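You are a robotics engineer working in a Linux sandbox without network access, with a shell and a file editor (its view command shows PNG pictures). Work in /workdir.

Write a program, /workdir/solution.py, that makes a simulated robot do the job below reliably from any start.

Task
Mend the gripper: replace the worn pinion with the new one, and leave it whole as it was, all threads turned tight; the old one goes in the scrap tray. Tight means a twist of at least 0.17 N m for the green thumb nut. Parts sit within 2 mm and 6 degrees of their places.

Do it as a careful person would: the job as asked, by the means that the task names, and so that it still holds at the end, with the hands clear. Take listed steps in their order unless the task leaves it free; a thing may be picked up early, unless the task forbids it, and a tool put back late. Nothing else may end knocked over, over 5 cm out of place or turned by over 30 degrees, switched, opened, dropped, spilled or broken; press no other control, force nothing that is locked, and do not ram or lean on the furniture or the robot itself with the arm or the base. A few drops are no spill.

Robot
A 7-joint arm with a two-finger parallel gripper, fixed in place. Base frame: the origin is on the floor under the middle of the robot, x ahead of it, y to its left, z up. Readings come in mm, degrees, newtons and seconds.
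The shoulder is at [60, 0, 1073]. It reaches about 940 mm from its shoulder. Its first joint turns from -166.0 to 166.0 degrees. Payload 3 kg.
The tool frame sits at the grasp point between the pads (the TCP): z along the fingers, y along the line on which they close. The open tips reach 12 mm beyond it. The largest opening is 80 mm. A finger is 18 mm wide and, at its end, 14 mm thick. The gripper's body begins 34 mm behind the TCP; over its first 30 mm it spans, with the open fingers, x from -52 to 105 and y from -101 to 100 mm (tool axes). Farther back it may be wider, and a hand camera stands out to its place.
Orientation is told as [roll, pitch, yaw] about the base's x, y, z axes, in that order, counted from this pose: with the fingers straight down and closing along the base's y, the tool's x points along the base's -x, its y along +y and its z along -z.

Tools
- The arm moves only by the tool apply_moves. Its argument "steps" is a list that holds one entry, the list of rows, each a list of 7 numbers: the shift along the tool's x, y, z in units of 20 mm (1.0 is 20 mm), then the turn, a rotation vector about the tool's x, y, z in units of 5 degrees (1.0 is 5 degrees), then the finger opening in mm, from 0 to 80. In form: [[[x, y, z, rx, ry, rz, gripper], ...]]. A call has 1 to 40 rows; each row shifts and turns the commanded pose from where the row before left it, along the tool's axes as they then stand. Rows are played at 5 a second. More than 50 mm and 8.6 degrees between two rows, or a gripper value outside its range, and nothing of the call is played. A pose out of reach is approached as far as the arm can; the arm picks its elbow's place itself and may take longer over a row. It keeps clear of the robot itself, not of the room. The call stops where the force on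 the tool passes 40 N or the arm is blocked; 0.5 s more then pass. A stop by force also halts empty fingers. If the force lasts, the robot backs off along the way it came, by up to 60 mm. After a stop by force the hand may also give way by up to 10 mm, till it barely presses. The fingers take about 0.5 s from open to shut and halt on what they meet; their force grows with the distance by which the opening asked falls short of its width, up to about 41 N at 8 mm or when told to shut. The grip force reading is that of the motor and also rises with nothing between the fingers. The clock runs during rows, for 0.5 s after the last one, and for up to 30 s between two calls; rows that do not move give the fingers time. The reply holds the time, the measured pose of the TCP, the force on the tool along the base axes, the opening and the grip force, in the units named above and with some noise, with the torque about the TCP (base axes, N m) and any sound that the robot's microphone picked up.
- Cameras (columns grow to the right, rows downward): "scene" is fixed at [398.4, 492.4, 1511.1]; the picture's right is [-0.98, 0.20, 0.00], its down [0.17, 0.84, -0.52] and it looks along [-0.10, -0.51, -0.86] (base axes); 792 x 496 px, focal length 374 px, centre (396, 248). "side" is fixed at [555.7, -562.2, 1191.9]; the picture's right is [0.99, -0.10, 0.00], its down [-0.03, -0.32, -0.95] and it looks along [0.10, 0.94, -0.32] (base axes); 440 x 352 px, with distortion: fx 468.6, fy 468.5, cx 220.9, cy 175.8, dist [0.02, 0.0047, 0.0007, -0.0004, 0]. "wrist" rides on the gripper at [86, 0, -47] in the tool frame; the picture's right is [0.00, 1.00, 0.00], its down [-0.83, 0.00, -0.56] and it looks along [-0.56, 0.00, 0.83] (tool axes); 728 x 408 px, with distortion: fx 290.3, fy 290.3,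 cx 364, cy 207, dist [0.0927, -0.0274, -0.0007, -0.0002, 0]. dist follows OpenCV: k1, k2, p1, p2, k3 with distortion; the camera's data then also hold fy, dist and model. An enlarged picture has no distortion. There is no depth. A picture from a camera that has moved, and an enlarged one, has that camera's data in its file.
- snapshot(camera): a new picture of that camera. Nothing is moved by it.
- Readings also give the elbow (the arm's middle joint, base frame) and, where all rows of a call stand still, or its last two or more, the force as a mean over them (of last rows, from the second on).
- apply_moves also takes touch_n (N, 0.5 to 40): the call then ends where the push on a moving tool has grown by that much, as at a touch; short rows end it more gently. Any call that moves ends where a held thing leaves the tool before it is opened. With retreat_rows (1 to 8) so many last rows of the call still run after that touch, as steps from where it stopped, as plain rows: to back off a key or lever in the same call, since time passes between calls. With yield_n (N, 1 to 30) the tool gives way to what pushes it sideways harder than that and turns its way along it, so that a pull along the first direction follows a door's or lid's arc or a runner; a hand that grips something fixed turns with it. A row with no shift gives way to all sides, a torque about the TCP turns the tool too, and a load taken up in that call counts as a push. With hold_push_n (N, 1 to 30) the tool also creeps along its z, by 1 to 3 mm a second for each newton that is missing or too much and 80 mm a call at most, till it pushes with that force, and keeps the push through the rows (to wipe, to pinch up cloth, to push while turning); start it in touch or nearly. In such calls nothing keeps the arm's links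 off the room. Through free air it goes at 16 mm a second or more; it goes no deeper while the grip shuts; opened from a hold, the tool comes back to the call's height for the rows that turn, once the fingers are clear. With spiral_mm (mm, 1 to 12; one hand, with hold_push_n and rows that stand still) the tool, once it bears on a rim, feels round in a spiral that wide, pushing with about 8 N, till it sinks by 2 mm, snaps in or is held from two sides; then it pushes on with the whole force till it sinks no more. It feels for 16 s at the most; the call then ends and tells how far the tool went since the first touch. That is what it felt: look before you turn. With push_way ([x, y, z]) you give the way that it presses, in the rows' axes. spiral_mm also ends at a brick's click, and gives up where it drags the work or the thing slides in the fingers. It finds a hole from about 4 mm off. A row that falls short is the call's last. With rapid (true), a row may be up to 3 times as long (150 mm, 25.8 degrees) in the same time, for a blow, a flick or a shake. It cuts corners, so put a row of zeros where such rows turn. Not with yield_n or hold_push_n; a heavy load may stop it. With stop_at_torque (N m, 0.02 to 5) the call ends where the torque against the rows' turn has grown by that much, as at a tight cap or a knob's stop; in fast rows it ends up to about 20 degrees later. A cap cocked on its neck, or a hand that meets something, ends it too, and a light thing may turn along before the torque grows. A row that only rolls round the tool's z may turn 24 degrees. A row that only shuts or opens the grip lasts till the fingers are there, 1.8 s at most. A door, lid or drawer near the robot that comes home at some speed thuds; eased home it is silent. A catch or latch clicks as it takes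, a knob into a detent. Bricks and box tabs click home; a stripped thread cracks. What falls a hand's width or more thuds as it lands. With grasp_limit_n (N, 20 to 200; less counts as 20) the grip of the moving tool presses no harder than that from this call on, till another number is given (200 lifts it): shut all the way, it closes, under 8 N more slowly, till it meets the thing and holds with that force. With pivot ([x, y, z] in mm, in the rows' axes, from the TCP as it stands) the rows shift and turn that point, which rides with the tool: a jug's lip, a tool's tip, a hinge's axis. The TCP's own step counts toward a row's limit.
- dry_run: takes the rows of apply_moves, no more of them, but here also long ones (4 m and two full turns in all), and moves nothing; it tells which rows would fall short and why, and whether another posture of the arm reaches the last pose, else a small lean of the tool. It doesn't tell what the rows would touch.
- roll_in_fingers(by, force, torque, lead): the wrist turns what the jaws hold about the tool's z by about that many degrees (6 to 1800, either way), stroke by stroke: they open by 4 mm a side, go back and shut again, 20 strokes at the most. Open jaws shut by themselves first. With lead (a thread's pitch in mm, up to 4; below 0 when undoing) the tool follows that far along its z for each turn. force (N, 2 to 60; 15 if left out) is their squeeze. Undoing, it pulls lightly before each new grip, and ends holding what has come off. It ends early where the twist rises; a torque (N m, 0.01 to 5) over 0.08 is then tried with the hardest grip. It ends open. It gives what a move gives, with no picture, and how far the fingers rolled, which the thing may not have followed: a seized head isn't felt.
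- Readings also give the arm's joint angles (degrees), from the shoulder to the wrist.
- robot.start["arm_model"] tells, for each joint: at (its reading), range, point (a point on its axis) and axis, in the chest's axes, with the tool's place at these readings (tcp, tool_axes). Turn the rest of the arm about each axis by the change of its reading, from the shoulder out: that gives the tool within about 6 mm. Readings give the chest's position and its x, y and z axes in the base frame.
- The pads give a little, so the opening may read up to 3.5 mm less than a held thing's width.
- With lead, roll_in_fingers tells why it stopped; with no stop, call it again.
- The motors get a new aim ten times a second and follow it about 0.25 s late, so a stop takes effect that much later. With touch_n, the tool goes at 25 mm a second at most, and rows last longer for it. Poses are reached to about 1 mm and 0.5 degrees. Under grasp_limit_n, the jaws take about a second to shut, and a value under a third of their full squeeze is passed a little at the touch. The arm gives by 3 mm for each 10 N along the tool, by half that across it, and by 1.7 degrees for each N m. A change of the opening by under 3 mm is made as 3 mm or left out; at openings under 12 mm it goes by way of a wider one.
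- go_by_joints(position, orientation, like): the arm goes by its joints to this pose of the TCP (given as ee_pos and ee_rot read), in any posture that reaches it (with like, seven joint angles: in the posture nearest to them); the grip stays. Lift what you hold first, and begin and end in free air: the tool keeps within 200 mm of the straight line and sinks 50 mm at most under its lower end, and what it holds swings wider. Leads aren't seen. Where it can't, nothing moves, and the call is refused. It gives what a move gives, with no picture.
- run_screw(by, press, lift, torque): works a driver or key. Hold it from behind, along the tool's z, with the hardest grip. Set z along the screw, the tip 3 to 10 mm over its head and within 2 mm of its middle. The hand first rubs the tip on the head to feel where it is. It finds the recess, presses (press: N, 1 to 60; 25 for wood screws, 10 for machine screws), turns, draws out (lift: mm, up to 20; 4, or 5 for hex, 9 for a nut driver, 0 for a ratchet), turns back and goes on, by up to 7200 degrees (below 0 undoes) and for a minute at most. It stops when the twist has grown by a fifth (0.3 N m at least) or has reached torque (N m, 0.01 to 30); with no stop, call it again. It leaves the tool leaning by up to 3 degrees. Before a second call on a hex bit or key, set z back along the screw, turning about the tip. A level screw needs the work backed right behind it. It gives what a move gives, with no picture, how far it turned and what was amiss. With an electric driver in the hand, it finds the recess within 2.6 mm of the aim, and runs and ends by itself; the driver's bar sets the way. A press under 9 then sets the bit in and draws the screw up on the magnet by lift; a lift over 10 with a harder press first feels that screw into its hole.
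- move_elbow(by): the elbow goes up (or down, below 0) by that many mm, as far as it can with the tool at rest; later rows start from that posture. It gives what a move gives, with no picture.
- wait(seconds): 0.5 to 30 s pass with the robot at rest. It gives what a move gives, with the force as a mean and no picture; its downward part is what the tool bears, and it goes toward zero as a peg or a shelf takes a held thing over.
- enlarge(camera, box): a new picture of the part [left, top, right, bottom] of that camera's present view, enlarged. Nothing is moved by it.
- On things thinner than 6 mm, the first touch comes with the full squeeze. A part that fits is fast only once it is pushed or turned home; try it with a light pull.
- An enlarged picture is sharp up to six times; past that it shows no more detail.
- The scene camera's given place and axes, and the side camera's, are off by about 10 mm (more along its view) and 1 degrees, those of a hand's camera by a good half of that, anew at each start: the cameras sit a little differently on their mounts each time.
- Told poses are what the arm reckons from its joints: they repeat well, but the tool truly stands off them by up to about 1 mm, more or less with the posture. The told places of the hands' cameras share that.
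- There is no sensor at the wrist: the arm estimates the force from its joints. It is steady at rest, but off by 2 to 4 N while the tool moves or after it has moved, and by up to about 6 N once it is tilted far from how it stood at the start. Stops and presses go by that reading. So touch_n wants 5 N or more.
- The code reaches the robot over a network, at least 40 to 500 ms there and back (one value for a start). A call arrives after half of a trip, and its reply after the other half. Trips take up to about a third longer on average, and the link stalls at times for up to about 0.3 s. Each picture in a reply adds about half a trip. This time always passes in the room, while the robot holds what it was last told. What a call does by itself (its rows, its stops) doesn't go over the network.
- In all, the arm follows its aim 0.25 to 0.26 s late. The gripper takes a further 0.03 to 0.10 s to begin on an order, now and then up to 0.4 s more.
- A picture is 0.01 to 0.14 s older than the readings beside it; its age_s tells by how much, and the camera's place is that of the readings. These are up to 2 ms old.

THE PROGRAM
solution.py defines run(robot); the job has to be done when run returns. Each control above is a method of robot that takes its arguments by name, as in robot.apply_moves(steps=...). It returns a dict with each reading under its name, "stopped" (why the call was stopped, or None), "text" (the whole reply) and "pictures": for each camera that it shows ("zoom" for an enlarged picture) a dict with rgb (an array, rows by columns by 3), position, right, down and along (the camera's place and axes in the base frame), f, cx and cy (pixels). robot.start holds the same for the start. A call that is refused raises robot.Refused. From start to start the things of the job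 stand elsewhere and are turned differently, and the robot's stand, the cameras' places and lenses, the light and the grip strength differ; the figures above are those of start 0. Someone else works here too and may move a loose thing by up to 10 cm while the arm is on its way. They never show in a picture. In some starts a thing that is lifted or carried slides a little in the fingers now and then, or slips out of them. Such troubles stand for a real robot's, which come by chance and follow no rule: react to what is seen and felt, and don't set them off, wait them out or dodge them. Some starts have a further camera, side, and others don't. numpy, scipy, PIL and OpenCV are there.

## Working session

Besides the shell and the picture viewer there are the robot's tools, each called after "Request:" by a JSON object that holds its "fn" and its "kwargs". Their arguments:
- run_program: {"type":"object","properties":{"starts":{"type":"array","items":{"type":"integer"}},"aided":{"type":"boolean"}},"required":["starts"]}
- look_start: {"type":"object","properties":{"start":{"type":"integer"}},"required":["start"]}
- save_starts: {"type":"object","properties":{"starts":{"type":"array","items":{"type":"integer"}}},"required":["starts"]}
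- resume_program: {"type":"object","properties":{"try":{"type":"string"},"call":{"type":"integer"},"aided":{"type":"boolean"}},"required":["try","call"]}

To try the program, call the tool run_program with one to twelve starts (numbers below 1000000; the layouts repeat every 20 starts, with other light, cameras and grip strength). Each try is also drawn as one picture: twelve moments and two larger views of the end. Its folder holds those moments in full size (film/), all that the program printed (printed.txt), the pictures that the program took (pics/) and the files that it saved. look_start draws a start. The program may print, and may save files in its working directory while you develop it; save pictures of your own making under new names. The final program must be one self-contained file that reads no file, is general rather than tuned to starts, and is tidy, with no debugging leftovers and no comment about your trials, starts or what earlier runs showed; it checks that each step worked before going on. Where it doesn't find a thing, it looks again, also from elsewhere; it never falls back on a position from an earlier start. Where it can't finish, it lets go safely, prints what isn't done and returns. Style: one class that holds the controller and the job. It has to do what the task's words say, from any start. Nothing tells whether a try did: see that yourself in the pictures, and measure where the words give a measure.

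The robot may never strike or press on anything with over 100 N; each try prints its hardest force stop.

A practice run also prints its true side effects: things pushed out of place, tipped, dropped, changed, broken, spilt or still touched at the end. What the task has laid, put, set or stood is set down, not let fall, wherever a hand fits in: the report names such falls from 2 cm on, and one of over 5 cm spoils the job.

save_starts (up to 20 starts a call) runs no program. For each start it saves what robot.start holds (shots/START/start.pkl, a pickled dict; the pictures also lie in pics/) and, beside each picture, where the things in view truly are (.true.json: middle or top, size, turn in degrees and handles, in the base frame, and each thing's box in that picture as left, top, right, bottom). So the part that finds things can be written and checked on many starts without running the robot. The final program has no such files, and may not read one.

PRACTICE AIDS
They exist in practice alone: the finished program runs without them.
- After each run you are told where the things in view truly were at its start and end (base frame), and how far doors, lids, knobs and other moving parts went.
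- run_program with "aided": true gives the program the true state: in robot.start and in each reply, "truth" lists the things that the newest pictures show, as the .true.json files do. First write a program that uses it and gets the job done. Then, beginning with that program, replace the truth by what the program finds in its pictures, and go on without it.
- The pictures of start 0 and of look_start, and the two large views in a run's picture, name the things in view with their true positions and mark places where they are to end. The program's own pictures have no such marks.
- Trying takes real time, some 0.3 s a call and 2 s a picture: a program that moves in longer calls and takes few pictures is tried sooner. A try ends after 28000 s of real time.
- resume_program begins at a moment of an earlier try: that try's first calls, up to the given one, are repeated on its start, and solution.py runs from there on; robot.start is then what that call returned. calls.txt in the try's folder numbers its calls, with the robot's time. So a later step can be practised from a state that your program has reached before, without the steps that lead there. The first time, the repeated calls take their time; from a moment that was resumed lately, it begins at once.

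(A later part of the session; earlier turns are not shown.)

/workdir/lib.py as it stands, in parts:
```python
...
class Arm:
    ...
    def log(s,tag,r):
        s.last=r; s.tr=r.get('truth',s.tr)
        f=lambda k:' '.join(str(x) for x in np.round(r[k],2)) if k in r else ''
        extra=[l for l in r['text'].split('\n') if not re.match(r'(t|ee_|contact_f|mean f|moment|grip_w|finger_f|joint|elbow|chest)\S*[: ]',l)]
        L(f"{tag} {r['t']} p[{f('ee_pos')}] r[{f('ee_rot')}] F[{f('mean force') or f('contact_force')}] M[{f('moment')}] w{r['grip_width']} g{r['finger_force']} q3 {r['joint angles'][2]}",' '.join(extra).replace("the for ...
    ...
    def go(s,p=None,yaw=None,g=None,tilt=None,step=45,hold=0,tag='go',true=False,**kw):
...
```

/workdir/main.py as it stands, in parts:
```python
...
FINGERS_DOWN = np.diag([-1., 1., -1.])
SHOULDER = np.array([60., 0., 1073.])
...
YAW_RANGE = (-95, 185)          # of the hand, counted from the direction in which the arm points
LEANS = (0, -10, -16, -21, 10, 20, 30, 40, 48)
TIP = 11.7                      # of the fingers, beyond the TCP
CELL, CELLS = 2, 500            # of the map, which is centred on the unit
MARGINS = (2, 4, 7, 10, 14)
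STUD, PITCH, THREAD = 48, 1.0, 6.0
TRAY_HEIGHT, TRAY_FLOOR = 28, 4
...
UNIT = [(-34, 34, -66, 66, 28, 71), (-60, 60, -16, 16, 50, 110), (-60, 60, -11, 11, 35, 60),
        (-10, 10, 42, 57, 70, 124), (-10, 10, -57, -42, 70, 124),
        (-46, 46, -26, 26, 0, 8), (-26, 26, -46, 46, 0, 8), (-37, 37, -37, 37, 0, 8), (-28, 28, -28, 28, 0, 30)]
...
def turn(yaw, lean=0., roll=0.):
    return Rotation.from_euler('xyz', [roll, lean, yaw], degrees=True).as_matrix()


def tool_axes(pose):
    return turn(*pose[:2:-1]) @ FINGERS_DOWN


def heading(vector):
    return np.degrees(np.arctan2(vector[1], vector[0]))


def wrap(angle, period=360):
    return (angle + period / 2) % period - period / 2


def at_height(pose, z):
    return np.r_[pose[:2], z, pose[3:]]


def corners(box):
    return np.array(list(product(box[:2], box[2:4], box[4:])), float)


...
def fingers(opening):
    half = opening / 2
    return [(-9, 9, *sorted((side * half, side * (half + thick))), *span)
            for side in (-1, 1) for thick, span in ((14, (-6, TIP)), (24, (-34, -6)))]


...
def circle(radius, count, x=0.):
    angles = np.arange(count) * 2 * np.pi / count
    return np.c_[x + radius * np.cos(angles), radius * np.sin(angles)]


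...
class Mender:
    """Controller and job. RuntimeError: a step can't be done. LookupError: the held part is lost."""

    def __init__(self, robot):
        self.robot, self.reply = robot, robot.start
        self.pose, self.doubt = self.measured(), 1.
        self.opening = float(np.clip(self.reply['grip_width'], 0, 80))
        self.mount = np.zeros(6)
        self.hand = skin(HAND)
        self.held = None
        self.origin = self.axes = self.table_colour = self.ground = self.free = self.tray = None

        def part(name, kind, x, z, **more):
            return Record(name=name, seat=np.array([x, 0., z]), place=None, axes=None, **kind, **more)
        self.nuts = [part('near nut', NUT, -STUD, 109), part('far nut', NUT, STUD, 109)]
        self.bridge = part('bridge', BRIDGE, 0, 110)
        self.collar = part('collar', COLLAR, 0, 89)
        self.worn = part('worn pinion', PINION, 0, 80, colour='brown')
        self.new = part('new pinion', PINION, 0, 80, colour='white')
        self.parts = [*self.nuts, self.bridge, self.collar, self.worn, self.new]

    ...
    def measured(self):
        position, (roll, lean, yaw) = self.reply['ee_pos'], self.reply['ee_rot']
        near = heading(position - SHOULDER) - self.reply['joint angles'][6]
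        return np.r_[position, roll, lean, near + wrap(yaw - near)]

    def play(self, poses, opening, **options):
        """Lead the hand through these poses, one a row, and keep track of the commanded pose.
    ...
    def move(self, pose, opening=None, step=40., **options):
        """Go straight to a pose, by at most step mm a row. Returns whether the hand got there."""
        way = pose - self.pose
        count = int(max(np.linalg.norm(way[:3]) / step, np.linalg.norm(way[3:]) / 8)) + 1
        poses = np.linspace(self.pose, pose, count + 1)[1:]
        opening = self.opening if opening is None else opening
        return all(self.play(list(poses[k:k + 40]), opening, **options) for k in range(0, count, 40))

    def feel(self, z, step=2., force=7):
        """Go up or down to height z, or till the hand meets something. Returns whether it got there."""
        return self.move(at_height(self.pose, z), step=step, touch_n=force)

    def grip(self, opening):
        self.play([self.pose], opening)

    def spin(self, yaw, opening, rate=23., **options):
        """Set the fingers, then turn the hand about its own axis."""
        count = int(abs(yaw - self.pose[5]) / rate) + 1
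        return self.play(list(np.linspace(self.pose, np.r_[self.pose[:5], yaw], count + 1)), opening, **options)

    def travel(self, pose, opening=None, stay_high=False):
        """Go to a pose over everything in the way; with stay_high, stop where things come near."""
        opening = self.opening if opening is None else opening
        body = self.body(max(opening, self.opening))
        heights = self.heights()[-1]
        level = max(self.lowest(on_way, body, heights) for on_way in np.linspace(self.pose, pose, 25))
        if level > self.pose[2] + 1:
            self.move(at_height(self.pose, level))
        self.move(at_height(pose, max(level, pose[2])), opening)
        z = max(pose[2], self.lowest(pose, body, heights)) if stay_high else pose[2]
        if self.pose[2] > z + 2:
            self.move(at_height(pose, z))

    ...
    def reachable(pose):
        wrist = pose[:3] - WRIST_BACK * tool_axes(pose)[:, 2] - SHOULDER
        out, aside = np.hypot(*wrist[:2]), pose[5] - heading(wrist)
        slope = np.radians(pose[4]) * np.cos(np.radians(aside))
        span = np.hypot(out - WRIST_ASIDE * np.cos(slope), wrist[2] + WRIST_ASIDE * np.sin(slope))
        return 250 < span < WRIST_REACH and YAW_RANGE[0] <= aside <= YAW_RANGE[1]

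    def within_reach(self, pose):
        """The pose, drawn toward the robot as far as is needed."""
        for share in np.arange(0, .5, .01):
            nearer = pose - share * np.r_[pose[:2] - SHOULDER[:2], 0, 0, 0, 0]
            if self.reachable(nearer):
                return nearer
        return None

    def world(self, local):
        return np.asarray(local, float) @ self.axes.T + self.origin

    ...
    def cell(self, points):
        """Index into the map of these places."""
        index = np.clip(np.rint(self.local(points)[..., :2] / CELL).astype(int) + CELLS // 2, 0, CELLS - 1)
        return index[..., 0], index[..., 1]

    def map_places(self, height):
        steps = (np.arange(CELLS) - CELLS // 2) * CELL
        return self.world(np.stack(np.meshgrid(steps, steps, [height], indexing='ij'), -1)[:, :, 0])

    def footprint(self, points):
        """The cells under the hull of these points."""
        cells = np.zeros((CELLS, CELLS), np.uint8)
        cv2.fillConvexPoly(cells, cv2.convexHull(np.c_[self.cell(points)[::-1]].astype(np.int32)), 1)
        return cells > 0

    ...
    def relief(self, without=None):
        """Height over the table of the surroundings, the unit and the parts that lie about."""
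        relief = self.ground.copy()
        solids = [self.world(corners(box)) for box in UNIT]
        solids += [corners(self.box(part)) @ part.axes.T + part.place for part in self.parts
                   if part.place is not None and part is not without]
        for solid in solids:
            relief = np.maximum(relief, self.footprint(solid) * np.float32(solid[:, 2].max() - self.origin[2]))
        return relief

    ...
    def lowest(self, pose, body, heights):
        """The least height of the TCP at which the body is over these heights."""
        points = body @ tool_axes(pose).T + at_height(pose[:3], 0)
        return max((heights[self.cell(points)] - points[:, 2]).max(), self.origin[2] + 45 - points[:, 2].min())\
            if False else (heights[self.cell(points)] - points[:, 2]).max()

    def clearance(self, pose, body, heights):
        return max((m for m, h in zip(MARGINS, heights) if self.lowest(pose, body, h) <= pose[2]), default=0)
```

View /workdir/v/a.png

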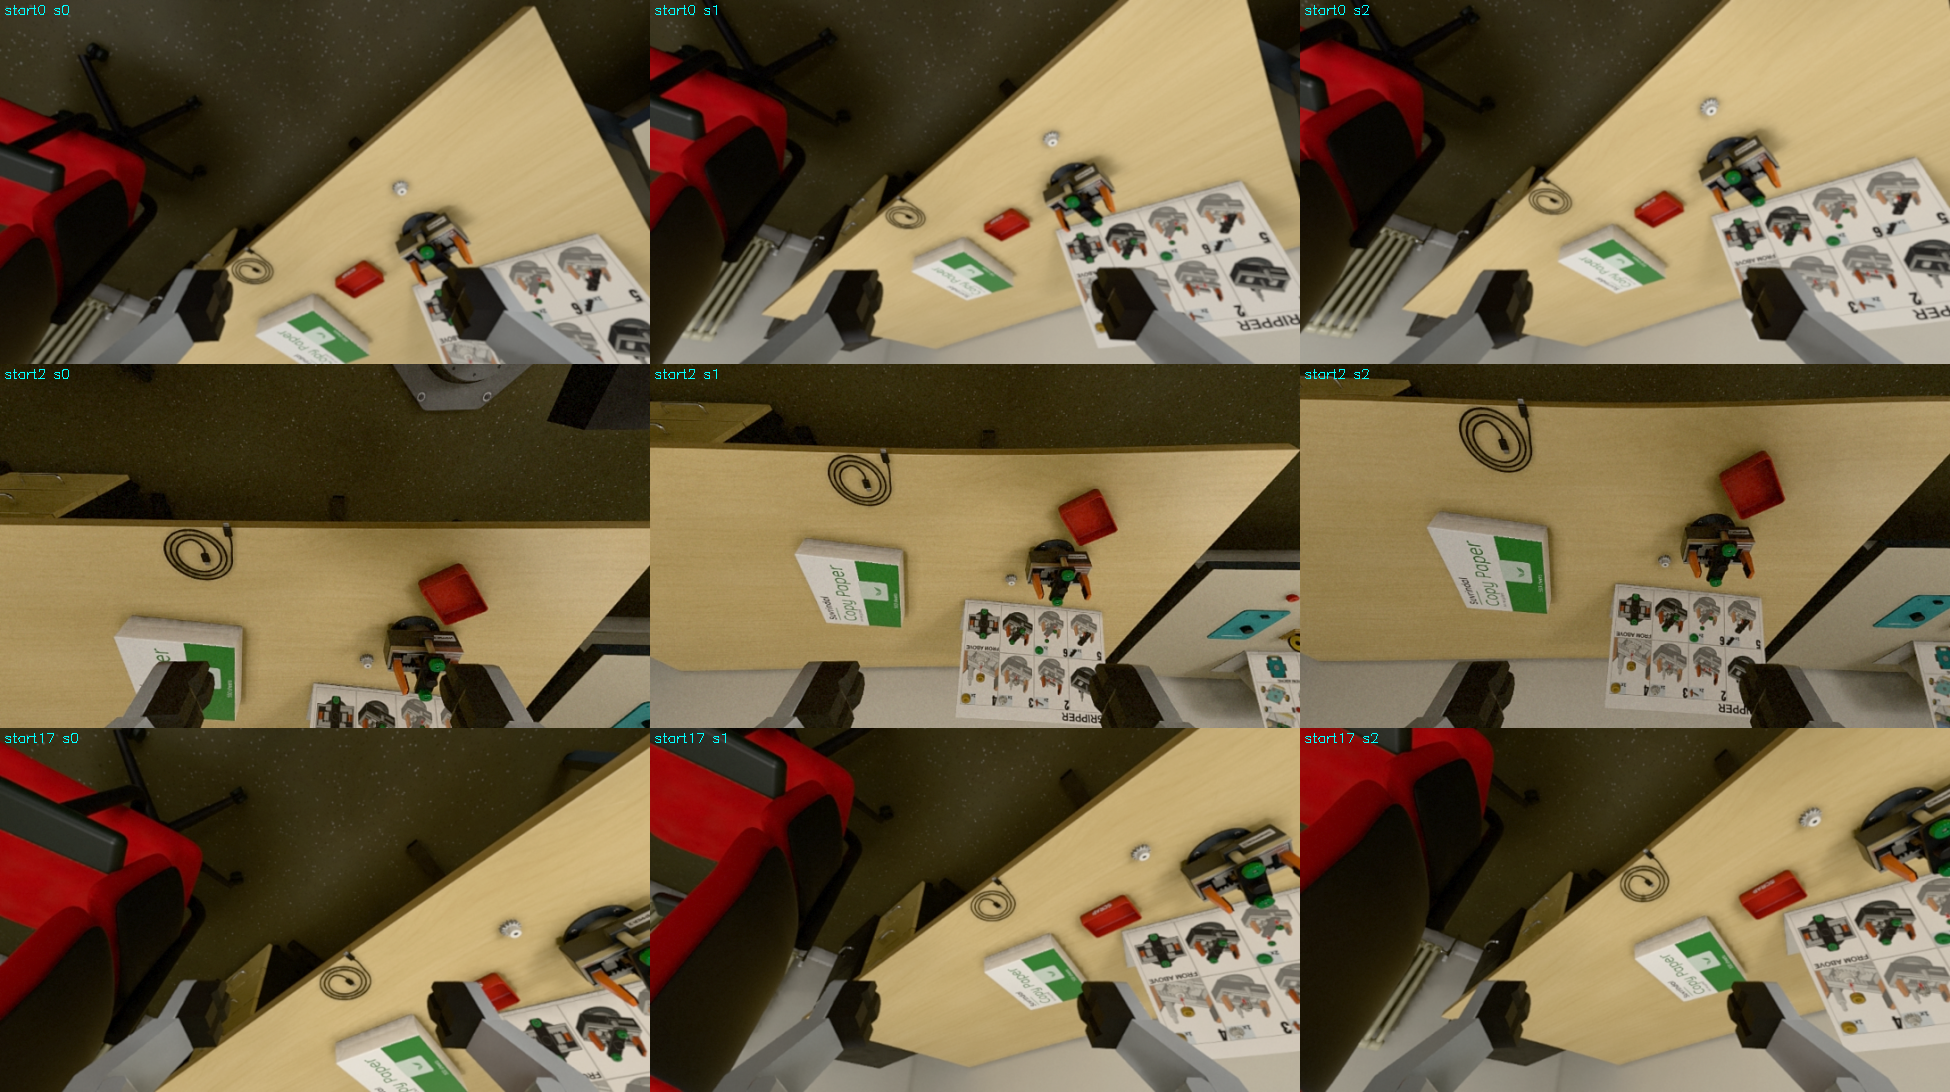

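```bash
cd /workdir && python - <<'E'
s=open('main.py').read()
s=s.replace("""        return max((heights[self.cell(points)] - points[:, 2]).max(), self.origin[2] + 45 - points[:, 2].min())\\
            if False else (heights[self.cell(points)] - points[:, 2]).max()
""","""        return (heights[self.cell(points)] - points[:, 2]).max()
""")
s=s.replace("LookupError","InterruptedError")
s=s.replace("""        self.origin = self.axes = self.table_colour = self.ground = self.free = self.tray = None
""","""        self.origin = self.axes = self.yaw = self.table_colour = None
        self.free, self.blocked, self.tray = np.zeros((3, CELLS, CELLS), bool)
        self.overviews = []
        self.lens = robot.start['pictures']['wrist']
        back = tool_axes(self.pose).T
        self.eye = back @ (self.lens['position'] - self.pose[:3])
        self.eye_axes = np.array([self.lens[k] for k in ('right', 'down', 'along')]) @ back.T
""")
s=s.replace("""        relief = self.ground.copy()
        solids = [self.world(corners(box)) for box in UNIT]
""","""        rows = np.arange(CELLS)[:, None]
        depth = (rows - np.maximum.accumulate(~self.blocked * rows)) * CELL
        relief = np.float32(self.blocked * np.minimum(25 + 2 * depth, 280))
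        floor = cv2.erode(np.uint8(self.tray), np.ones((7, 7))) > 0
        relief[self.tray] = np.where(floor, 0, TRAY_HEIGHT + 4)[self.tray]
        solids = [self.world(corners(box)) for box in UNIT]
""")
s=s.replace('''        """Height over the table of the surroundings, the unit and the parts that lie about."""
''','''        """Height over the table of the tray, the unit, the parts that lie about and all else.

        What hides the table is taken to rise steeply from its near edge.
        """
''')
s=s.replace("""        level = max(self.lowest(on_way, body, heights) for on_way in np.linspace(self.pose, pose, 25))
""","""        level = max(self.lowest(on_way, body, heights) for on_way in np.linspace(self.pose, pose, 25))
        level = max(level, self.origin[2] + 45 + (self.held.height if self.held else 0))
""")
s=s.replace("""        z = max(pose[2], self.lowest(pose, body, heights)) if stay_high else pose[2]
""","""        z = max(pose[2] + 30, self.lowest(pose, body, heights)) if stay_high else pose[2]
""")
s+='''
    def yaws(self, place):
        return heading(place - SHOULDER) + np.arange(YAW_RANGE[0] + 5, YAW_RANGE[1], 10)

    def best_pose(self, options, body, heights, least=MARGINS[0]):
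        """Of these (cost, pose), the one in reach that is best for its cost and the room round it."""
        best, lowest_cost = None, np.inf
        for cost, pose in sorted(options, key=lambda option: option[0]):
            if cost < lowest_cost and self.reachable(pose):
                room = self.clearance(pose, body, heights)
                cost += 3 * (MARGINS[-1] - room) + 100 * (room < MARGINS[1])
                if room >= least and cost < lowest_cost:
                    best, lowest_cost = pose, cost
        return best

    # ---- Seeing

    def aim(self, view):
        """Set the view's camera from the told one and the measured error of its mount."""
        view.position = view.told_position + self.mount[:3] @ view.told_axes
        view.axes = Rotation.from_rotvec(self.mount[3:], degrees=True).as_matrix().T @ view.told_axes
        return view

    def look(self, target=None, radius=None):
        """A picture of the hand camera without distortion: all that it sees, or a ball round target."""
        pose = self.measured()
        if target is None:
            picture = self.robot.snapshot(camera='wrist')['pictures']['wrist']
        else:
            axes, lens = tool_axes(pose), self.lens
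            eye = self.aim(Record(told_position=pose[:3] + axes @ self.eye, told_axes=self.eye_axes @ axes.T))
            ray = eye.axes @ (target - eye.position)
            slope = ray[:2] / ray[2]
            middle = slope * (1 + lens['dist'][0] * slope @ slope) * lens['f'] + [lens['cx'], lens['cy']]
            size = np.array(lens['rgb'].shape[1::-1])
            half = size * np.clip(radius * lens['f'] / ray[2] * np.sqrt(1 + slope @ slope) / size[1], 1 / 12, .49)
            middle = np.clip(middle, half, size - half)
            box = [int(edge) for edge in (*(middle - half), *(middle + half))]
            picture = self.robot.enlarge(camera='wrist', box=box)['pictures']['zoom']
        rgb, focal, centre = picture['rgb'], picture['f'], np.array([picture['cx'], picture['cy']]) - .5
        if picture.get('dist') is not None:
            matrix = np.array([[focal, 0, centre[0]], [0, focal, centre[1]], [0, 0, 1]])
            rgb = cv2.undistort(rgb, matrix, np.array(picture['dist'], float))
        axes = Rotation.from_matrix([picture[k] for k in ('right', 'down', 'along')]).as_matrix()
        return self.aim(Record(rgb=rgb, focal=focal, centre=centre, told_position=np.array(picture['position']),
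                               told_axes=axes, pose=pose, opening=self.reply['grip_width'], held=self.held))

    @staticmethod
    def project(view, points):
        rays = (points - view.position) @ view.axes.T
        return rays[..., :2] / np.maximum(rays[..., 2:], 1) * view.focal + view.centre

    @staticmethod
    def ray(view, pixel):
        way = np.r_[(pixel - view.centre) / view.focal, 1] @ view.axes
        return way / np.linalg.norm(way)

    def sample(self, view, image, points):
        pixels = np.float32(self.project(view, points))
        return cv2.remap(np.float32(image), pixels, None, cv2.INTER_LINEAR)

    def unhidden(self, view):
        """The pixels that show neither the unit nor the fingers nor what they hold."""
        hidden = np.zeros(view.rgb.shape[:2], np.uint8)
        axes, grow = tool_axes(view.pose), np.tile([-3, 3], 3)
        solids = [corners(box + grow) @ axes.T + view.pose[:3] for box in fingers(view.opening)]
        solids += [self.world(corners(box + grow)) for box in UNIT]
        if view.held:
            carried = corners(self.box(view.held) + grow) @ view.held.hand_axes.T + view.held.hand_place
            solids.append(carried @ axes.T + view.pose[:3])
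        for solid in solids:
            if ((solid - view.position) @ view.axes[2] > 5).all():
                cv2.fillConvexPoly(hidden, cv2.convexHull(np.int32(self.project(view, solid))), 1)
        return hidden == 0

    @staticmethod
    def tint(view):
        """Redness, blueness and lightness of each pixel, as logarithms."""
        red, green, blue = cv2.split(np.log(cv2.GaussianBlur(np.float32(view.rgb), (0, 0), .8) + 6))
        return np.dstack([red - green, blue - green, (red + green + blue) / 3])

    def mask(self, view, colour):
        """The pixels of a colour. All but green are judged against the table's colour."""
        if colour == 'green':
            red, green, blue = cv2.split(cv2.GaussianBlur(np.float32(view.rgb), (0, 0), .8))
            return green - 1.1 * np.maximum(red, blue) > 5
        red, blue, light = cv2.split(self.tint(view) - self.table_colour)
        shade = np.minimum(light, 0)
        return {'table': (abs(red + .03 * shade) < .1) & (blue < .13) & (blue > .55 * shade - .3) & (light > -1.4),
                'white': (abs(red + .08) < .2) & (blue > .15) & (light > -.9),
                'black': (abs(red) < .3) & (blue > -.15) & (light < -1.1),
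                'brass': (red > 0) & (red < .4) & (blue < .55 * shade - .45),
                'brown': (red > .15) & (red < .6) & (blue > -1.3) & (light < -.5),
                'red': (red > .8) & (blue > -1.)}[colour]

    def match(self, view, model, place, axes, freedoms, band=1.):
        """Move a model of edges to where the picture shows them. Returns place, axes and a score.

        freedoms lists (shift, turn, count): a step for each mm of band, and how many of them to try
        each way. The search is repeated with ever narrower bands.
        """
        steps = np.array([np.r_[shift, spin] for shift, spin, _ in freedoms])
        counts = [count for *_, count in freedoms]
        image = np.sqrt(np.float32(view.rgb) + 4)
        scale = view.focal / ((place - view.position) @ view.axes[2])
        lower = ((place + model[:, :3] @ axes.T - view.position) * (model[:, 3:6] @ axes.T)).sum(1) > 0
        edges = model[:, :3] - np.outer(lower * model[:, 6], Z)
        while band > .03:
            width = max(band, .15, .9 / scale)
            smooth = cv2.GaussianBlur(image, (0, 0), max(.6, .45 * width * scale))
            moves = band * np.array(list(product(*(range(-n, n + 1) for n in counts)))) @ steps
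            places = place + moves[:, :3]
            turns = Rotation.from_rotvec(moves[:, 3:], degrees=True).as_matrix() @ axes
            outside, inside, deeper = (
                self.sample(view, smooth, (edges + k * width * model[:, 3:6]) @ turns.transpose(0, 2, 1)
                            + places[:, None]) for k in (-1, 1, 3))
            across, within = (np.tanh(np.linalg.norm(d, axis=-1) / 2) for d in (outside - inside, inside - deeper))
            scores = (across - within / 2).mean(1)
            best = scores.argmax()
            place, axes, band, counts = places[best], turns[best], band / 2, [2] * len(counts)
        return place, axes, scores[best]

    @staticmethod
    def shifts(ways, count):
        return [(way, 0 * Z, count) for way in ways]

    @staticmethod
    def twist(part, axis, degrees, band=1.):
        """The freedom of a part to turn about this axis by so much each way; a round one needs none."""
        step = np.degrees(1 / part.radius)
        return [(0 * Z, axis * step, int(min(degrees, part.period / 2) / step / band) + 1)] if part.period else []

    def shows(self, view, part, place, axes):
        """The share of the part's top face that has the part's colour."""
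        inside = part.face[:, :3] + 1.5 * part.face[:, 3:6]
        return self.sample(view, self.mask(view, part.colour), (inside @ axes.T + place)[None]).mean()

    # ---- Finding the unit

    def green_spots(self, view):
        """Middle and radius of each green spot that lies whole in the picture."""
        _, _, stats, middles = cv2.connectedComponentsWithStats(np.uint8(self.mask(view, 'green')))
        size = np.array(view.rgb.shape[1::-1])
        return [(middle, np.sqrt(stat[4] / np.pi)) for stat, middle in zip(stats[1:], middles[1:])
                if stat[4] > 25 and (stat[:2] > 1).all() and (stat[:2] + stat[2:4] < size - 1).all()]

    def nut_pair(self, views):
        """Two green things of a nut's size that stand level and as far apart as the studs, or None."""
        sights = [[(view, self.ray(view, middle), radius) for middle, radius in self.green_spots(view)]
                  for view in views]
        things = []
        for these, those in combinations(sights, 2):
            for pair in product(these, those):
                (first, one, _), (second, other, _) = pair
                if one @ other > .99:
                    continue
                ranges = np.linalg.lstsq(np.c_[one, -other], second.position - first.position, rcond=None)[0]
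                ends = first.position + ranges[0] * one, second.position + ranges[1] * other
                radii = np.array([radius * r * (way @ view.axes[2]) ** 1.5 / view.focal
                                  for (view, way, radius), r in zip(pair, ranges)])
                miss = np.linalg.norm(ends[0] - ends[1])
                if miss < 12 and (abs(radii - 12.5) < 4).all():
                    things.append((np.mean(ends, 0), miss / 3 + abs(radii - 12.5).sum()))
        best, lowest_cost = None, np.inf
        for (one, flaw), (other, more) in combinations(things, 2):
            errors = abs(np.linalg.norm(one - other) - 2 * STUD), abs(one[2] - other[2])
            if max(errors) < 9 and sum(errors) + flaw + more < lowest_cost:
                best, lowest_cost = (one, other), sum(errors) + flaw + more
        return best

    def set_frame(self, top, yaw):
        """Place the unit by the point between the tops of its nuts."""
        outward = heading(top - SHOULDER)
        self.yaw = outward + wrap(yaw - outward, 180)
        self.origin, self.axes = top - self.nuts[0].seat[2] * Z, turn(self.yaw)

    def over(self, local, yaw=0.):
        return np.r_[self.world(local), 0, 0, self.yaw + yaw]

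    def find_unit(self):
        """Look round from high up till the nuts are seen from two places, then from over them."""
        level, first = SHOULDER[2] + 60, heading(self.pose[:3] - SHOULDER)
        self.move(at_height(self.pose, level), 80)
        views = []
        for radius, aside in product((430, 540), (0, 20, -20, 40, -40, 60, -60, 80, -80)):
            if abs(first + aside) > 75:
                continue
            self.move(np.r_[at_height(SHOULDER + turn(first + aside) @ X * radius, level), 0, -8, first + aside])
            views.append(self.look())
            pair = self.nut_pair(views)
            if pair is None:
                continue
            self.set_frame(np.mean(pair, 0) + 4 * Z, heading(pair[1] - pair[0]))
            self.take_overviews()
            closer = self.nut_pair(self.overviews)
            if closer is not None:
                self.set_frame(np.mean(closer, 0) + 4 * Z, heading(closer[1] - closer[0]))
                return
            views = []
            self.move(at_height(self.pose, level))
        raise RuntimeError('the gripper to be mended was not found')

    def take_overviews(self):
        self.overviews = []
        for x, y in ((0, -170), (-130, 0), (0, 170)):
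            pose = self.within_reach(self.over([x, y, 370]))
            if pose is not None:
                self.travel(pose, None if self.held else 80)
                self.overviews.append(self.look())

    def adjust(self, sightings, heights_known):
        """Fit the camera's mount and the unit's place to where the nuts were seen."""
        top = self.world(self.nuts[0].seat * Z)

        def errors(guess):
            self.mount = guess[:6]
            self.set_frame(guess[6:9], guess[9])
            misses = [(self.project(self.aim(s.view), self.world(s.local)) - s.pixel) * s.mm for s in sightings]
            return np.r_[np.ravel(misses), guess[:3] * .02, guess[3:6] * .3, (guess[8] - top[2]) * 20 * heights_known]
        fit = least_squares(errors, np.r_[self.mount, top, self.yaw], loss='soft_l1', f_scale=.4)
        return np.median(abs(errors(fit.x)[:2 * len(sightings)]))

    def calibrate(self):
        """Measure the camera's mount and the unit's place: by sight from all round, the height by touch."""
        sightings = []
        for yaw, ahead, aside, z in ((0, 10, 80, 230), (0, 10, -80, 230), (0, 0, 0, 185), (-60, 20, 0, 195),
                                     (40, 30, 0, 270), (90, 30, 70, 215), (90, 30, -70, 215), (150, 10, 0, 215),
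                                     (90, 20, 0, 180)):
            pose = self.within_reach(self.over(turn(yaw) @ [ahead, aside, z], yaw))
            if pose is None:
                continue
            self.travel(pose)
            view = self.look(self.world([0, 0, 105]), 75)
            spots = self.green_spots(view)
            for nut in self.nuts:
                local = nut.seat - 4.5 * Z
                mm = (self.world(local) - view.position) @ view.axes[2] / view.focal
                near = [middle for middle, radius in spots if 9 < radius * mm < 19
                        and np.linalg.norm(middle - self.project(view, self.world(local))) * mm < 35]
                if len(near) == 1:
                    sightings.append(Record(view=view, nut=nut, local=local, pixel=near[0], mm=mm))
        if len(sightings) < 8:
            raise RuntimeError('the nuts were not seen well enough')
        self.adjust(sightings, False)
        top = self.world(self.bridge.seat)[2] + TIP
        self.travel(self.over(self.bridge.seat + (TIP + 35) * Z, 90), 0)
        if self.feel(top - 20, 1.5, 6):
            raise RuntimeError('the bridge was not felt where it was seen')
        self.origin[2] += self.measured()[2] - top
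        self.move(at_height(self.pose, self.pose[2] + 30))
        for _ in range(2):
            self.adjust(sightings, True)
            for s in sightings:
                place, _, s.score = self.match(s.view, s.nut.face, self.world(s.nut.seat), self.axes,
                                               self.shifts([X, Y], 4))
                s.local, s.pixel = s.nut.seat, self.project(s.view, place)
        sightings = [s for s in sightings if s.score > .3]
        if len(sightings) < 8 or self.adjust(sightings, True) > .6:
            raise RuntimeError('the sightings of the nuts do not agree')

    # ---- Finding what is on the table

    def chart(self):
        """Map the bare table, the tray and what else stands about, from the overviews."""
        places = self.map_places(0)
        views = [self.aim(view) for view in self.overviews]
        if self.table_colour is None:
            round_unit = self.world(np.vstack([np.c_[circle(r, 90), np.zeros(90)] for r in range(90, 200, 10)]))
            before = round_unit[self.local(round_unit)[:, 0] < 40][None]
            self.table_colour = np.median(np.hstack([self.sample(v, self.tint(v), before) for v in views])[0], 0)
        free, seen = np.zeros((2, CELLS, CELLS), bool)
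        for view in views:
            unhidden = self.unhidden(view)
            free |= self.sample(view, unhidden & self.mask(view, 'table'), places) > .5
            seen |= self.sample(view, unhidden & (cv2.dilate(np.uint8(self.mask(view, 'red')), np.ones((7, 7))) == 0),
                                places) > .9
        self.free = self.largest(cv2.morphologyEx(np.uint8(free), cv2.MORPH_OPEN, np.ones((3, 3))))
        beside_unit = self.footprint(self.world(corners((-70, 70, -80, 80, 0, 0))))
        blocked = seen & ~self.free & ~beside_unit & np.logical_or.accumulate(self.free)
        self.blocked = cv2.morphologyEx(np.uint8(blocked), cv2.MORPH_OPEN, np.ones((4, 4))) > 0
        self.find_tray(views)
        for part in self.parts:
            if part.place is not None:
                self.note(part, part.place, part.axes)

    @staticmethod
    def largest(cells):
        count, labels, stats, _ = cv2.connectedComponentsWithStats(np.uint8(cells), connectivity=4)
        return labels == 1 + stats[1:, 4].argmax() if count > 1 else labels > 0

    def find_tray(self, views):
        """The tray covers the cells that look red both at its rim and at its foot."""
        red = np.zeros((CELLS, CELLS), bool)
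        for view in views:
            mask = self.mask(view, 'red')
            red |= np.all([self.sample(view, mask, self.map_places(z)) > .5 for z in (4, TRAY_HEIGHT)], 0)
        beside_table = cv2.distanceTransform(np.uint8(~self.free), cv2.DIST_L2, 3) * CELL < 60
        red = self.largest(red & beside_table)
        if red.sum() * CELL ** 2 < 2000:
            return False
        self.tray = self.footprint(self.map_places(0)[red])
        return True

    def note(self, part, place, axes):
        """Enter a loose part on the map."""
        part.place, part.axes = place, axes
        self.blocked &= ~self.footprint(corners(self.box(part) + np.tile([-12, 12], 3)) @ axes.T + place)

    def candidates(self, part):
        """Places on the table where the overviews show a patch of the part's colour and size."""
        places, votes = self.map_places(part.height / 2), np.zeros((CELLS, CELLS), np.float32)
        reach = np.hypot(*np.mgrid[-45:46, -45:46]) * CELL
        core, ring = reach < min(part.radius, 12) - 2, abs(reach - part.radius - 16) < 4
        for view in self.overviews:
            patches = self.sample(view, self.mask(view, part.colour) & self.unhidden(view), places)
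            votes += np.maximum(cv2.filter2D(patches, -1, core / core.sum() - 2 * ring / ring.sum()), 0)
        votes[cv2.distanceTransform(np.uint8(~(self.free | self.tray)), cv2.DIST_L2, 3) * CELL > 35] = 0
        found = []
        while votes.max() > .3 and len(found) < 5:
            place = places[np.unravel_index(votes.argmax(), votes.shape)]
            votes[np.linalg.norm(places - place, axis=-1) < part.radius + 14] = 0
            if not any(other is not part and other.place is not None and other.colour == part.colour
                       and np.linalg.norm((other.place - place)[:2]) < 12 for other in self.parts):
                found.append(place + part.height / 2 * Z)
        return found

    def look_down(self, target, radius, distance, without=None, yaw=None):
        """Look at a place on the table as steeply as reach and surroundings allow."""
        opening = self.opening if self.held else 50
        relief, options = self.relief(without) + self.origin[2], []
        yaw = self.pose[5] if yaw is None else yaw
        rim = np.c_[circle(min(radius, 16), 8), np.ones(8)] + target
        for way, (lean, slant), farther in product(self.yaws(target), ((0, 14), (0, 24), (20, 0), (-15, 30)),
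                                                   (0, 40, 90)):
            eye = target + (distance + farther) * (Z - np.tan(np.radians(slant)) * turn(way) @ X)
            sight = np.linspace(rim, eye[None].repeat(8, 0), 40)[3:]
            hidden = (relief[self.cell(sight)] > sight[..., 2]).any(0).mean()
            pose = np.r_[eye - turn(way, lean) @ FINGERS_DOWN @ self.eye, 0, lean, way]
            options.append((slant + 2 * abs(lean) + farther / 2 + abs(way - yaw) / 8 + 200 * hidden, pose))
        pose = self.best_pose(options, self.body(opening), self.heights(), MARGINS[-1])
        if pose is None:
            return None
        self.travel(pose, opening)
        return self.look(target, radius)

    def inspect(self, part, place, axes=None):
        """Whether a close look finds the part upright near this place; if so, it is noted."""
        view = self.look_down(place, part.radius + 20, 130 + part.radius, part)
        if view is None:
            return False
        freedoms = self.shifts([X, Y], 6) + self.twist(part, Z, 180 if axes is None else 15, 1.5)
        place, axes, score = self.match(view, part.face, place, self.axes if axes is None else axes, freedoms, 1.5)
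        if score < .25 or self.shows(view, part, place, axes) < .5:
            return False
        self.note(part, place, axes)
        return True

    def locate(self, part):
        """Find a loose part: where it was last, else anywhere on the table."""
        if part.place is not None and self.inspect(part, part.place, part.axes):
            return
        for _ in range(2):
            part.place = None
            self.take_overviews()
            self.chart()
            if any(self.inspect(part, place) for place in self.candidates(part)):
                return
        raise RuntimeError(f'the {part.name} was not found')

    def look_at_seat(self, part):
        """Where the part is on its shaft or studs: how far over its seat, and its axes. None if it isn't."""
        self.travel(self.over(at_height(part.seat, 150 + part.radius / 2)), 50)
        seat = self.world(part.seat)
        view = self.look(seat - 5 * Z, part.radius + 12)
        freedoms = self.shifts([Z], 9) + self.shifts([self.axes[:, 1]], 1) + self.twist(part, Z, 13)
        place, axes, score = self.match(view, part.face, seat + 6 * Z, self.axes @ turn(90 * (part.period < 90)),
                                        freedoms)
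        if score < .2 or self.shows(view, part, place, axes) < .5:
            return None
        return Record(over=(place - seat)[2], axes=axes)

    def jaw_places(self):
        """Where the tops of the unit's two jaws are along their travel."""
        self.travel(self.over([10, 0, 185]), 50)
        view = self.look(self.world([0, 0, 124]), 40)
        along = np.linspace(-7, 7, 12)
        face = np.array([[x, y, 0, 0, -np.sign(y), 0, 0] for x in along for y in (-3.2, 3.2)])
        return np.array([self.local(self.match(view, face, self.world([0, y, 124]), self.axes,
                                               self.shifts([self.axes[:, 1]], 12), .5)[0])[1] for y in (-48.3, 48.3)])

    # ---- Handling

    def take(self, part, place, axes):
        """Shut the fingers on a part that is known to be here. Returns whether they hold it."""
        self.grip(0)
        if abs(self.reply['grip_width'] - part.width) > 3:
            self.grip(part.width + 12)
            return False
        pose = self.measured()
        back = tool_axes(pose).T
        part.hand_place, part.hand_axes = back @ (place - pose[:3]) * [1, 0, 1], back @ axes
        part.place, self.held = None, part
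        return True

    def carried(self, pose):
        """Place and axes of the held part with the hand at this pose."""
        axes = tool_axes(pose)
        return pose[:3] + axes @ self.held.hand_place, axes @ self.held.hand_axes

    def check_hold(self):
        """Look how the held part has slid or turned in the fingers. Returns whether it was made out."""
        part, pose = self.held, self.measured()
        place, axes = self.carried(pose)
        view, back = self.look(place - 6 * Z, min(part.radius, 25) + 10), tool_axes(pose).T
        freedoms = self.shifts([Z], 7) + self.shifts([back[1]], 1) + self.twist(part, Z, 12)
        place, axes, score = self.match(view, part.face, place - 2 * Z, axes, freedoms)
        if score > .2:
            part.hand_place, part.hand_axes = back @ (place - pose[:3]), back @ axes
        return score > .2

    def release(self):
        width, self.held = self.held.width, None
        self.grip(width + 10)

    def grasp_pose(self, part):
        """How to take a part that stands on the table; upright if there is room, the bridge along its length."""
        options = []
        for yaw, lean in product(self.yaws(part.place), LEANS):
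            if part is self.bridge:
                yaw += wrap(heading(part.axes[:, 1]) - yaw, 30)
            askew = part is self.bridge and abs(wrap(heading(part.axes[:, 1]) - yaw, 180)) > 1
            corner = TIP * (np.cos(np.radians(lean)) - 1) + 9 * abs(np.sin(np.radians(lean)))
            options.append((60 * (lean != 0) + abs(lean) / 2 + 60 * askew + abs(yaw - self.pose[5]) / 20,
                            np.r_[part.place + (part.rise + corner) * Z, 0, lean, yaw]))
        pose = self.best_pose(options, self.body(part.width + 14), self.heights(part))
        if pose is None:
            raise RuntimeError(f'there is no room to take the {part.name}')
        return pose

    def pick(self, part):
        """Take a loose part so that it stands straight in the fingers."""
        for _ in range(8):
            self.locate(part)
            pose = self.grasp_pose(part)
            self.travel(pose, part.width + 14, stay_high=True)
            if not (self.feel(pose[2] + 8, 5) and self.feel(pose[2])):
                continue
            view = self.look(part.place, min(part.radius, 25) + 10)
            place, axes, score = self.match(view, part.face, part.place, part.axes, self.shifts([X, Y], 3))
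            if score < .2 or np.linalg.norm(place - part.place) > 3 or not self.take(part, part.place, part.axes):
                continue
            if abs(pose[4]) < 1 and (part is not self.bridge or abs(part.hand_axes[0, 0]) < .2):
                return
            self.lay_aside()
        raise RuntimeError(f'the {part.name} could not be taken')

    def pose_to_put(self, spots, leans, least):
        """The best pose that brings the held part down on one of these (cost, spot), or None."""
        part, heights = self.held, self.heights()
        body = self.body(self.opening)
        for yaws_cost, spot in spots:
            options = []
            for yaw, lean in product(self.yaws(spot), leans):
                place, axes = self.carried(np.r_[0, 0, 0, 0, lean, yaw])
                middle, slant = place - axes[:, 2] * part.height / 2, np.hypot(*axes[:2, 2])
                drop = abs(axes[2, 2]) * part.height / 2 + slant * min(part.radius, 16)
                options.append((200 * slant + abs(yaw - self.pose[5]) / 20,
                                np.r_[spot - middle + drop * Z, 0, lean, yaw]))
            pose = self.best_pose(options, body, heights, least)
            if pose is not None:
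                return pose
        return None

    def put_down(self, pose, early):
        """Lower the held part till it bears, at most so much too early, and let go. Returns whether it did."""
        part = self.held
        self.travel(pose, stay_high=True)
        before = self.carried(self.pose)[0][2]
        self.check_hold()
        z = pose[2] + before - self.carried(self.pose)[0][2]
        if self.feel(z + 8, 5):
            self.feel(z - 5, 1.5, 6)
        if not -4 < self.measured()[2] - z < early:
            self.move(at_height(self.pose, self.pose[2] + 20))
            return False
        place, axes = self.carried(self.measured())
        self.release()
        self.note(part, at_height(place, self.origin[2] + part.height), turn(heading(axes[:, 0])))
        return True

    def lay_aside(self):
        """Set the held part down on bare table, near by and with room all round."""
        part = self.held
        for _ in range(3):
            bare = self.free & ~self.tray & (self.relief() == 0)
            room = (cv2.distanceTransform(np.uint8(bare), cv2.DIST_L2, 5) * CELL)[::8, ::8]
            places, roomy = self.map_places(0)[::8, ::8], room > part.radius + 20
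            costs = np.linalg.norm(places - self.pose[:3], axis=-1) - 4 * np.minimum(room - part.radius, 50)
            spots = sorted(zip(costs[roomy], places[roomy]), key=lambda spot: spot[0])
            pose = self.pose_to_put(spots, [self.pose[4]], MARGINS[-1])
            if pose is not None and self.put_down(pose, 4):
                return
            self.take_overviews()
            self.chart()
        raise RuntimeError(f'no place was found for the {part.name}')

    def look_at_tray(self):
        for _ in range(3):
            if self.tray.any():
                view = self.look_down(self.map_places(TRAY_HEIGHT)[self.tray].mean(0), 110, 220)
                area = self.tray.sum()
                if view is not None and self.find_tray([view]) and self.tray.sum() > .7 * area:
                    return
            self.take_overviews()
            self.chart()
        raise RuntimeError('the scrap tray was not found')

    def scrap(self):
        """Set the worn pinion down in the tray, and see that it lies there."""
        for _ in range(5):
            self.look_at_tray()
            depth = cv2.distanceTransform(np.uint8(self.tray), cv2.DIST_L2, 5) * CELL
            if self.held is None:
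                if self.worn.place is not None and depth[self.cell(self.worn.place)] > 12:
                    return
                self.pick(self.worn)
                continue
            places, inside = self.map_places(TRAY_FLOOR)[::3, ::3], depth[::3, ::3] > 24
            spots = sorted(zip(-depth[::3, ::3][inside], places[inside]), key=lambda spot: spot[0])
            pose = self.pose_to_put(spots, LEANS[:6], MARGINS[1])
            if pose is None:
                pose = self.pose_to_put(spots, LEANS[:7], MARGINS[0])
            if pose is not None:
                self.put_down(pose, 12)
        raise RuntimeError('the worn pinion could not be put in the tray')

    # ---- The job

    def stroke_ends(self, nut):
        return heading(self.world(nut.seat) - SHOULDER) + np.array(YAW_RANGE) + [1, -1]

    def reach_in(self, part, yaw, over=0.):
        """Bring the open fingers down round a part on the unit."""
        pose = np.r_[self.world(part.seat + (part.rise + over) * Z), 0, 0, yaw]
        self.travel(pose, part.width + 10, stay_high=True)
        if not (self.feel(pose[2] + 6, 5, 9) and self.feel(pose[2], 2, 9)):
            raise RuntimeError(f'something is in the way to the {part.name}')

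    def unscrew(self, nut):
        """Undo a nut stroke by stroke, till it comes away with a light pull."""
        start, end = self.stroke_ends(nut)
        rise = PITCH * (end - start) / 360
        self.reach_in(nut, start)
        for stroke in range(1, 15):
            self.spin(end, 0)
            z = self.pose[2]
            if stroke * rise > THREAD - 1:
                if not self.take(nut, self.pose[:3] - (nut.rise - rise) * Z, self.axes):
                    break
                if self.feel(z + 9, 1, 8):
                    return
                self.held = None
            self.move(at_height(self.pose, z + rise), nut.width + 10)
            self.spin(start, nut.width + 10)
        raise RuntimeError(f'the {nut.name} did not come off')

    def lift_off(self, part):
        self.reach_in(part, self.yaw + 90)
        if not self.take(part, self.world(part.seat), self.axes @ turn(90 * (part.period < 90))):
            raise RuntimeError(f'the {part.name} is not in its place')
        if not self.feel(self.pose[2] + part.lift + 3, 3, 15):
            raise RuntimeError(f'the {part.name} is stuck')

    def remove(self, part):
        (self.unscrew if part in self.nuts else self.lift_off)(part)
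        (self.scrap if part is self.worn else self.lay_aside)()

    def pose_on_seat(self, yaw):
        """The pose near this yaw that has the held part on its seat."""
        part = self.held
        if part.period:
            axes = self.carried(np.r_[0, 0, 0, 0, 0, yaw])[1]
            yaw += wrap(self.yaw - heading(axes[:, 0]), part.period)
        return np.r_[self.world(part.seat) - self.carried(np.r_[0, 0, 0, 0, 0, yaw])[0], 0, 0, yaw]

    def thread_on(self, yaw, short=0.):
        """Lower the held part over its shaft or studs, to so far short of its seat. Returns whether it went."""
        part = self.held
        self.travel(self.pose_on_seat(yaw) + np.r_[0, 0, part.lift + 12, 0, 0, 0], stay_high=True)
        for _ in range(4):
            self.check_hold()
            pose = self.pose_on_seat(yaw)
            top = pose[2] + part.lift
            self.move(at_height(pose, top + 12), step=10)
            self.feel(top + 3, 4)
            self.feel(pose[2] + short - 3, 1.5)
            if self.measured()[2] > top - 2:
                self.play([self.pose] * 3, 0, hold_push_n=8, spiral_mm=3)
                self.feel(pose[2] + short - 3, 1.5)
            if self.measured()[2] < pose[2] + short + 1.5:
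                return True
            self.move(at_height(self.pose, top + 12), step=5)
        return False

    def fit(self, part):
        self.pick(part)
        if not self.thread_on(self.yaw + 90):
            raise RuntimeError(f'the {part.name} does not go on')
        self.release()
        seen = self.look_at_seat(part)
        if seen is None or abs(seen.over) > 1.8:
            raise RuntimeError(f'the {part.name} is not seated')

    def screw_on(self, nut):
        end, start = self.stroke_ends(nut)
        self.pick(nut)
        if not self.thread_on(start, THREAD):
            raise RuntimeError(f'the {nut.name} does not go on')
        self.held = None
        sink = PITCH * (start - end) / 360
        for stroke in range(8):
            self.spin(end, 0)
            self.move(at_height(self.pose, self.pose[2] - sink), nut.width + 10)
            self.spin(start, nut.width + 10)
        self.tighten(nut)
        seen = self.look_at_seat(nut)
        if seen is None or abs(seen.over) > 1.5:
            raise RuntimeError(f'the {nut.name} is not down')

    def tighten(self, nut):
        self.grip(0)
        self.spin(self.pose[5] - 60, 0, 4)
        self.grip(nut.width + 10)

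    def mend(self):
        self.find_unit()
        self.calibrate()
        self.chart()
        for place in self.candidates(self.new)[:1]:
            self.note(self.new, place, self.axes)
        self.jaws = self.jaw_places()
        for part in (*self.nuts, self.bridge, self.collar, self.worn):
            self.remove(part)
        self.jaw_places()
        self.fit(self.new)
        self.jaw_places()
        self.fit(self.collar)
        self.fit(self.bridge)
        for nut in self.nuts:
            self.screw_on(nut)
        self.jaw_places()
        self.travel(self.within_reach(self.over([-100, 0, 300])), 80)


def run(robot):
    Mender(robot).mend()
'''
s=s.replace("def __init__(self, robot):","def __init__(self, robot):",1)
open('main.py','w').write(s)
E
cat > off.py <<'E'
# offline harness on saved pictures
import pickle,numpy as np,cv2,types
from main import *
class Fake:
    def __init__(s,f):
        s.load(f); s.start=s.reply
        p=dict(s.d['pic']); 
        if p.get('dist') is None: p['dist']=[.09,0,0,0,0]
        s.start['pictures']={'wrist':p}
    def load(s,f):
        s.d=d=pickle.load(open(f+'.pkl','rb')); pos=np.array(d['pos'])
        s.reply=dict(ee_pos=d['pos'],ee_rot=d['rot'],grip_width=d['width']); s.reply['joint angles']=[0]*6+[heading(pos-SHOULDER)-d['rot'][2]]
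    def snapshot(s,camera): return dict(pictures=dict(wrist=s.d['pic']))
def view(m,f):
    m.robot.load(f); m.reply=m.robot.reply; v=m.look(); v.truth=m.robot.d['truth']; return v
def maps(m):
    r=m.relief(); im=np.zeros((CELLS,CELLS,3),np.uint8); im[m.free]=(60,120,60); im[r>0]=np.c_[r[r>0]*.7+55,r[r>0]*.7+55,r[r>0]*.7+55].clip(0,255); im[m.tray,2]=200
    return im
E
cat > t1.py <<'E'
from off import *
import glob
ims=[]
for d in sorted(glob.glob('runs/010_start*')):
    m=Mender(Fake(d+'/s0')); V=[view(m,d+'/'+n) for n in ('s0','s1','s2','over0','over1')]
    b=[t for t in V[3].truth if t['name']=='gripper bridge'][0]; c=np.array(b['centre'])
    o=d[9:]
    for W in (V[:3],V[2:4],V[3:]):
        p=m.nut_pair(W); o+=' none' if p is None else f" {(np.mean(p,0)-c-[0,0,15]).round()} {wrap(heading(p[1]-p[0])-b['yaw']-90,180):.0f}"
    m.set_frame(np.mean(p,0)+4*Z,heading(p[1]-p[0])); m.overviews=V[3:]; m.chart()
    P=np.array([t for t in V[3].truth if t['name']=='pinion'][0]['centre'])
    C=m.candidates(m.new); o+=' '+str([(c-P)[:2].round().tolist() for c in C])+f' tray {m.tray.sum()*4}'
    im=maps(m)
    for c in C: cv2.circle(im,[int(k) for k in m.cell(c)[::-1]],9,(0,255,255),1)
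    print(o); ims.append(im[::-1,::-1][80:430])
cv2.imwrite('v/a.png',np.vstack([np.hstack(ims[k:k+4]) for k in (0,4,8)]))
E
time python t1.py
```

```text
Traceback (most recent call last):
  File "/workdir/t1.py", line 5, in <module>
    m=Mender(Fake(d+'/s0')); V=[view(m,d+'/'+n) for n in ('s0','s1','s2','over0','over1')]
             ~~~~^^^^^^^^^
  File "/workdir/off.py", line 6, in __init__
    s.load(f); s.start=s.reply
    ~~~~~~^^^
  File "/workdir/off.py", line 12, in load
    s.reply=dict(ee_pos=d['pos'],ee_rot=d['rot'],grip_width=d['width']); s.reply['joint angles']=[0]*6+[heading(pos-SHOULDER)-d['rot'][2]]
                                                            ~^^^^^^^^^
KeyError: 'width'

real	0m0.872s
user	0m0.747s
sys	0m0.135s
```

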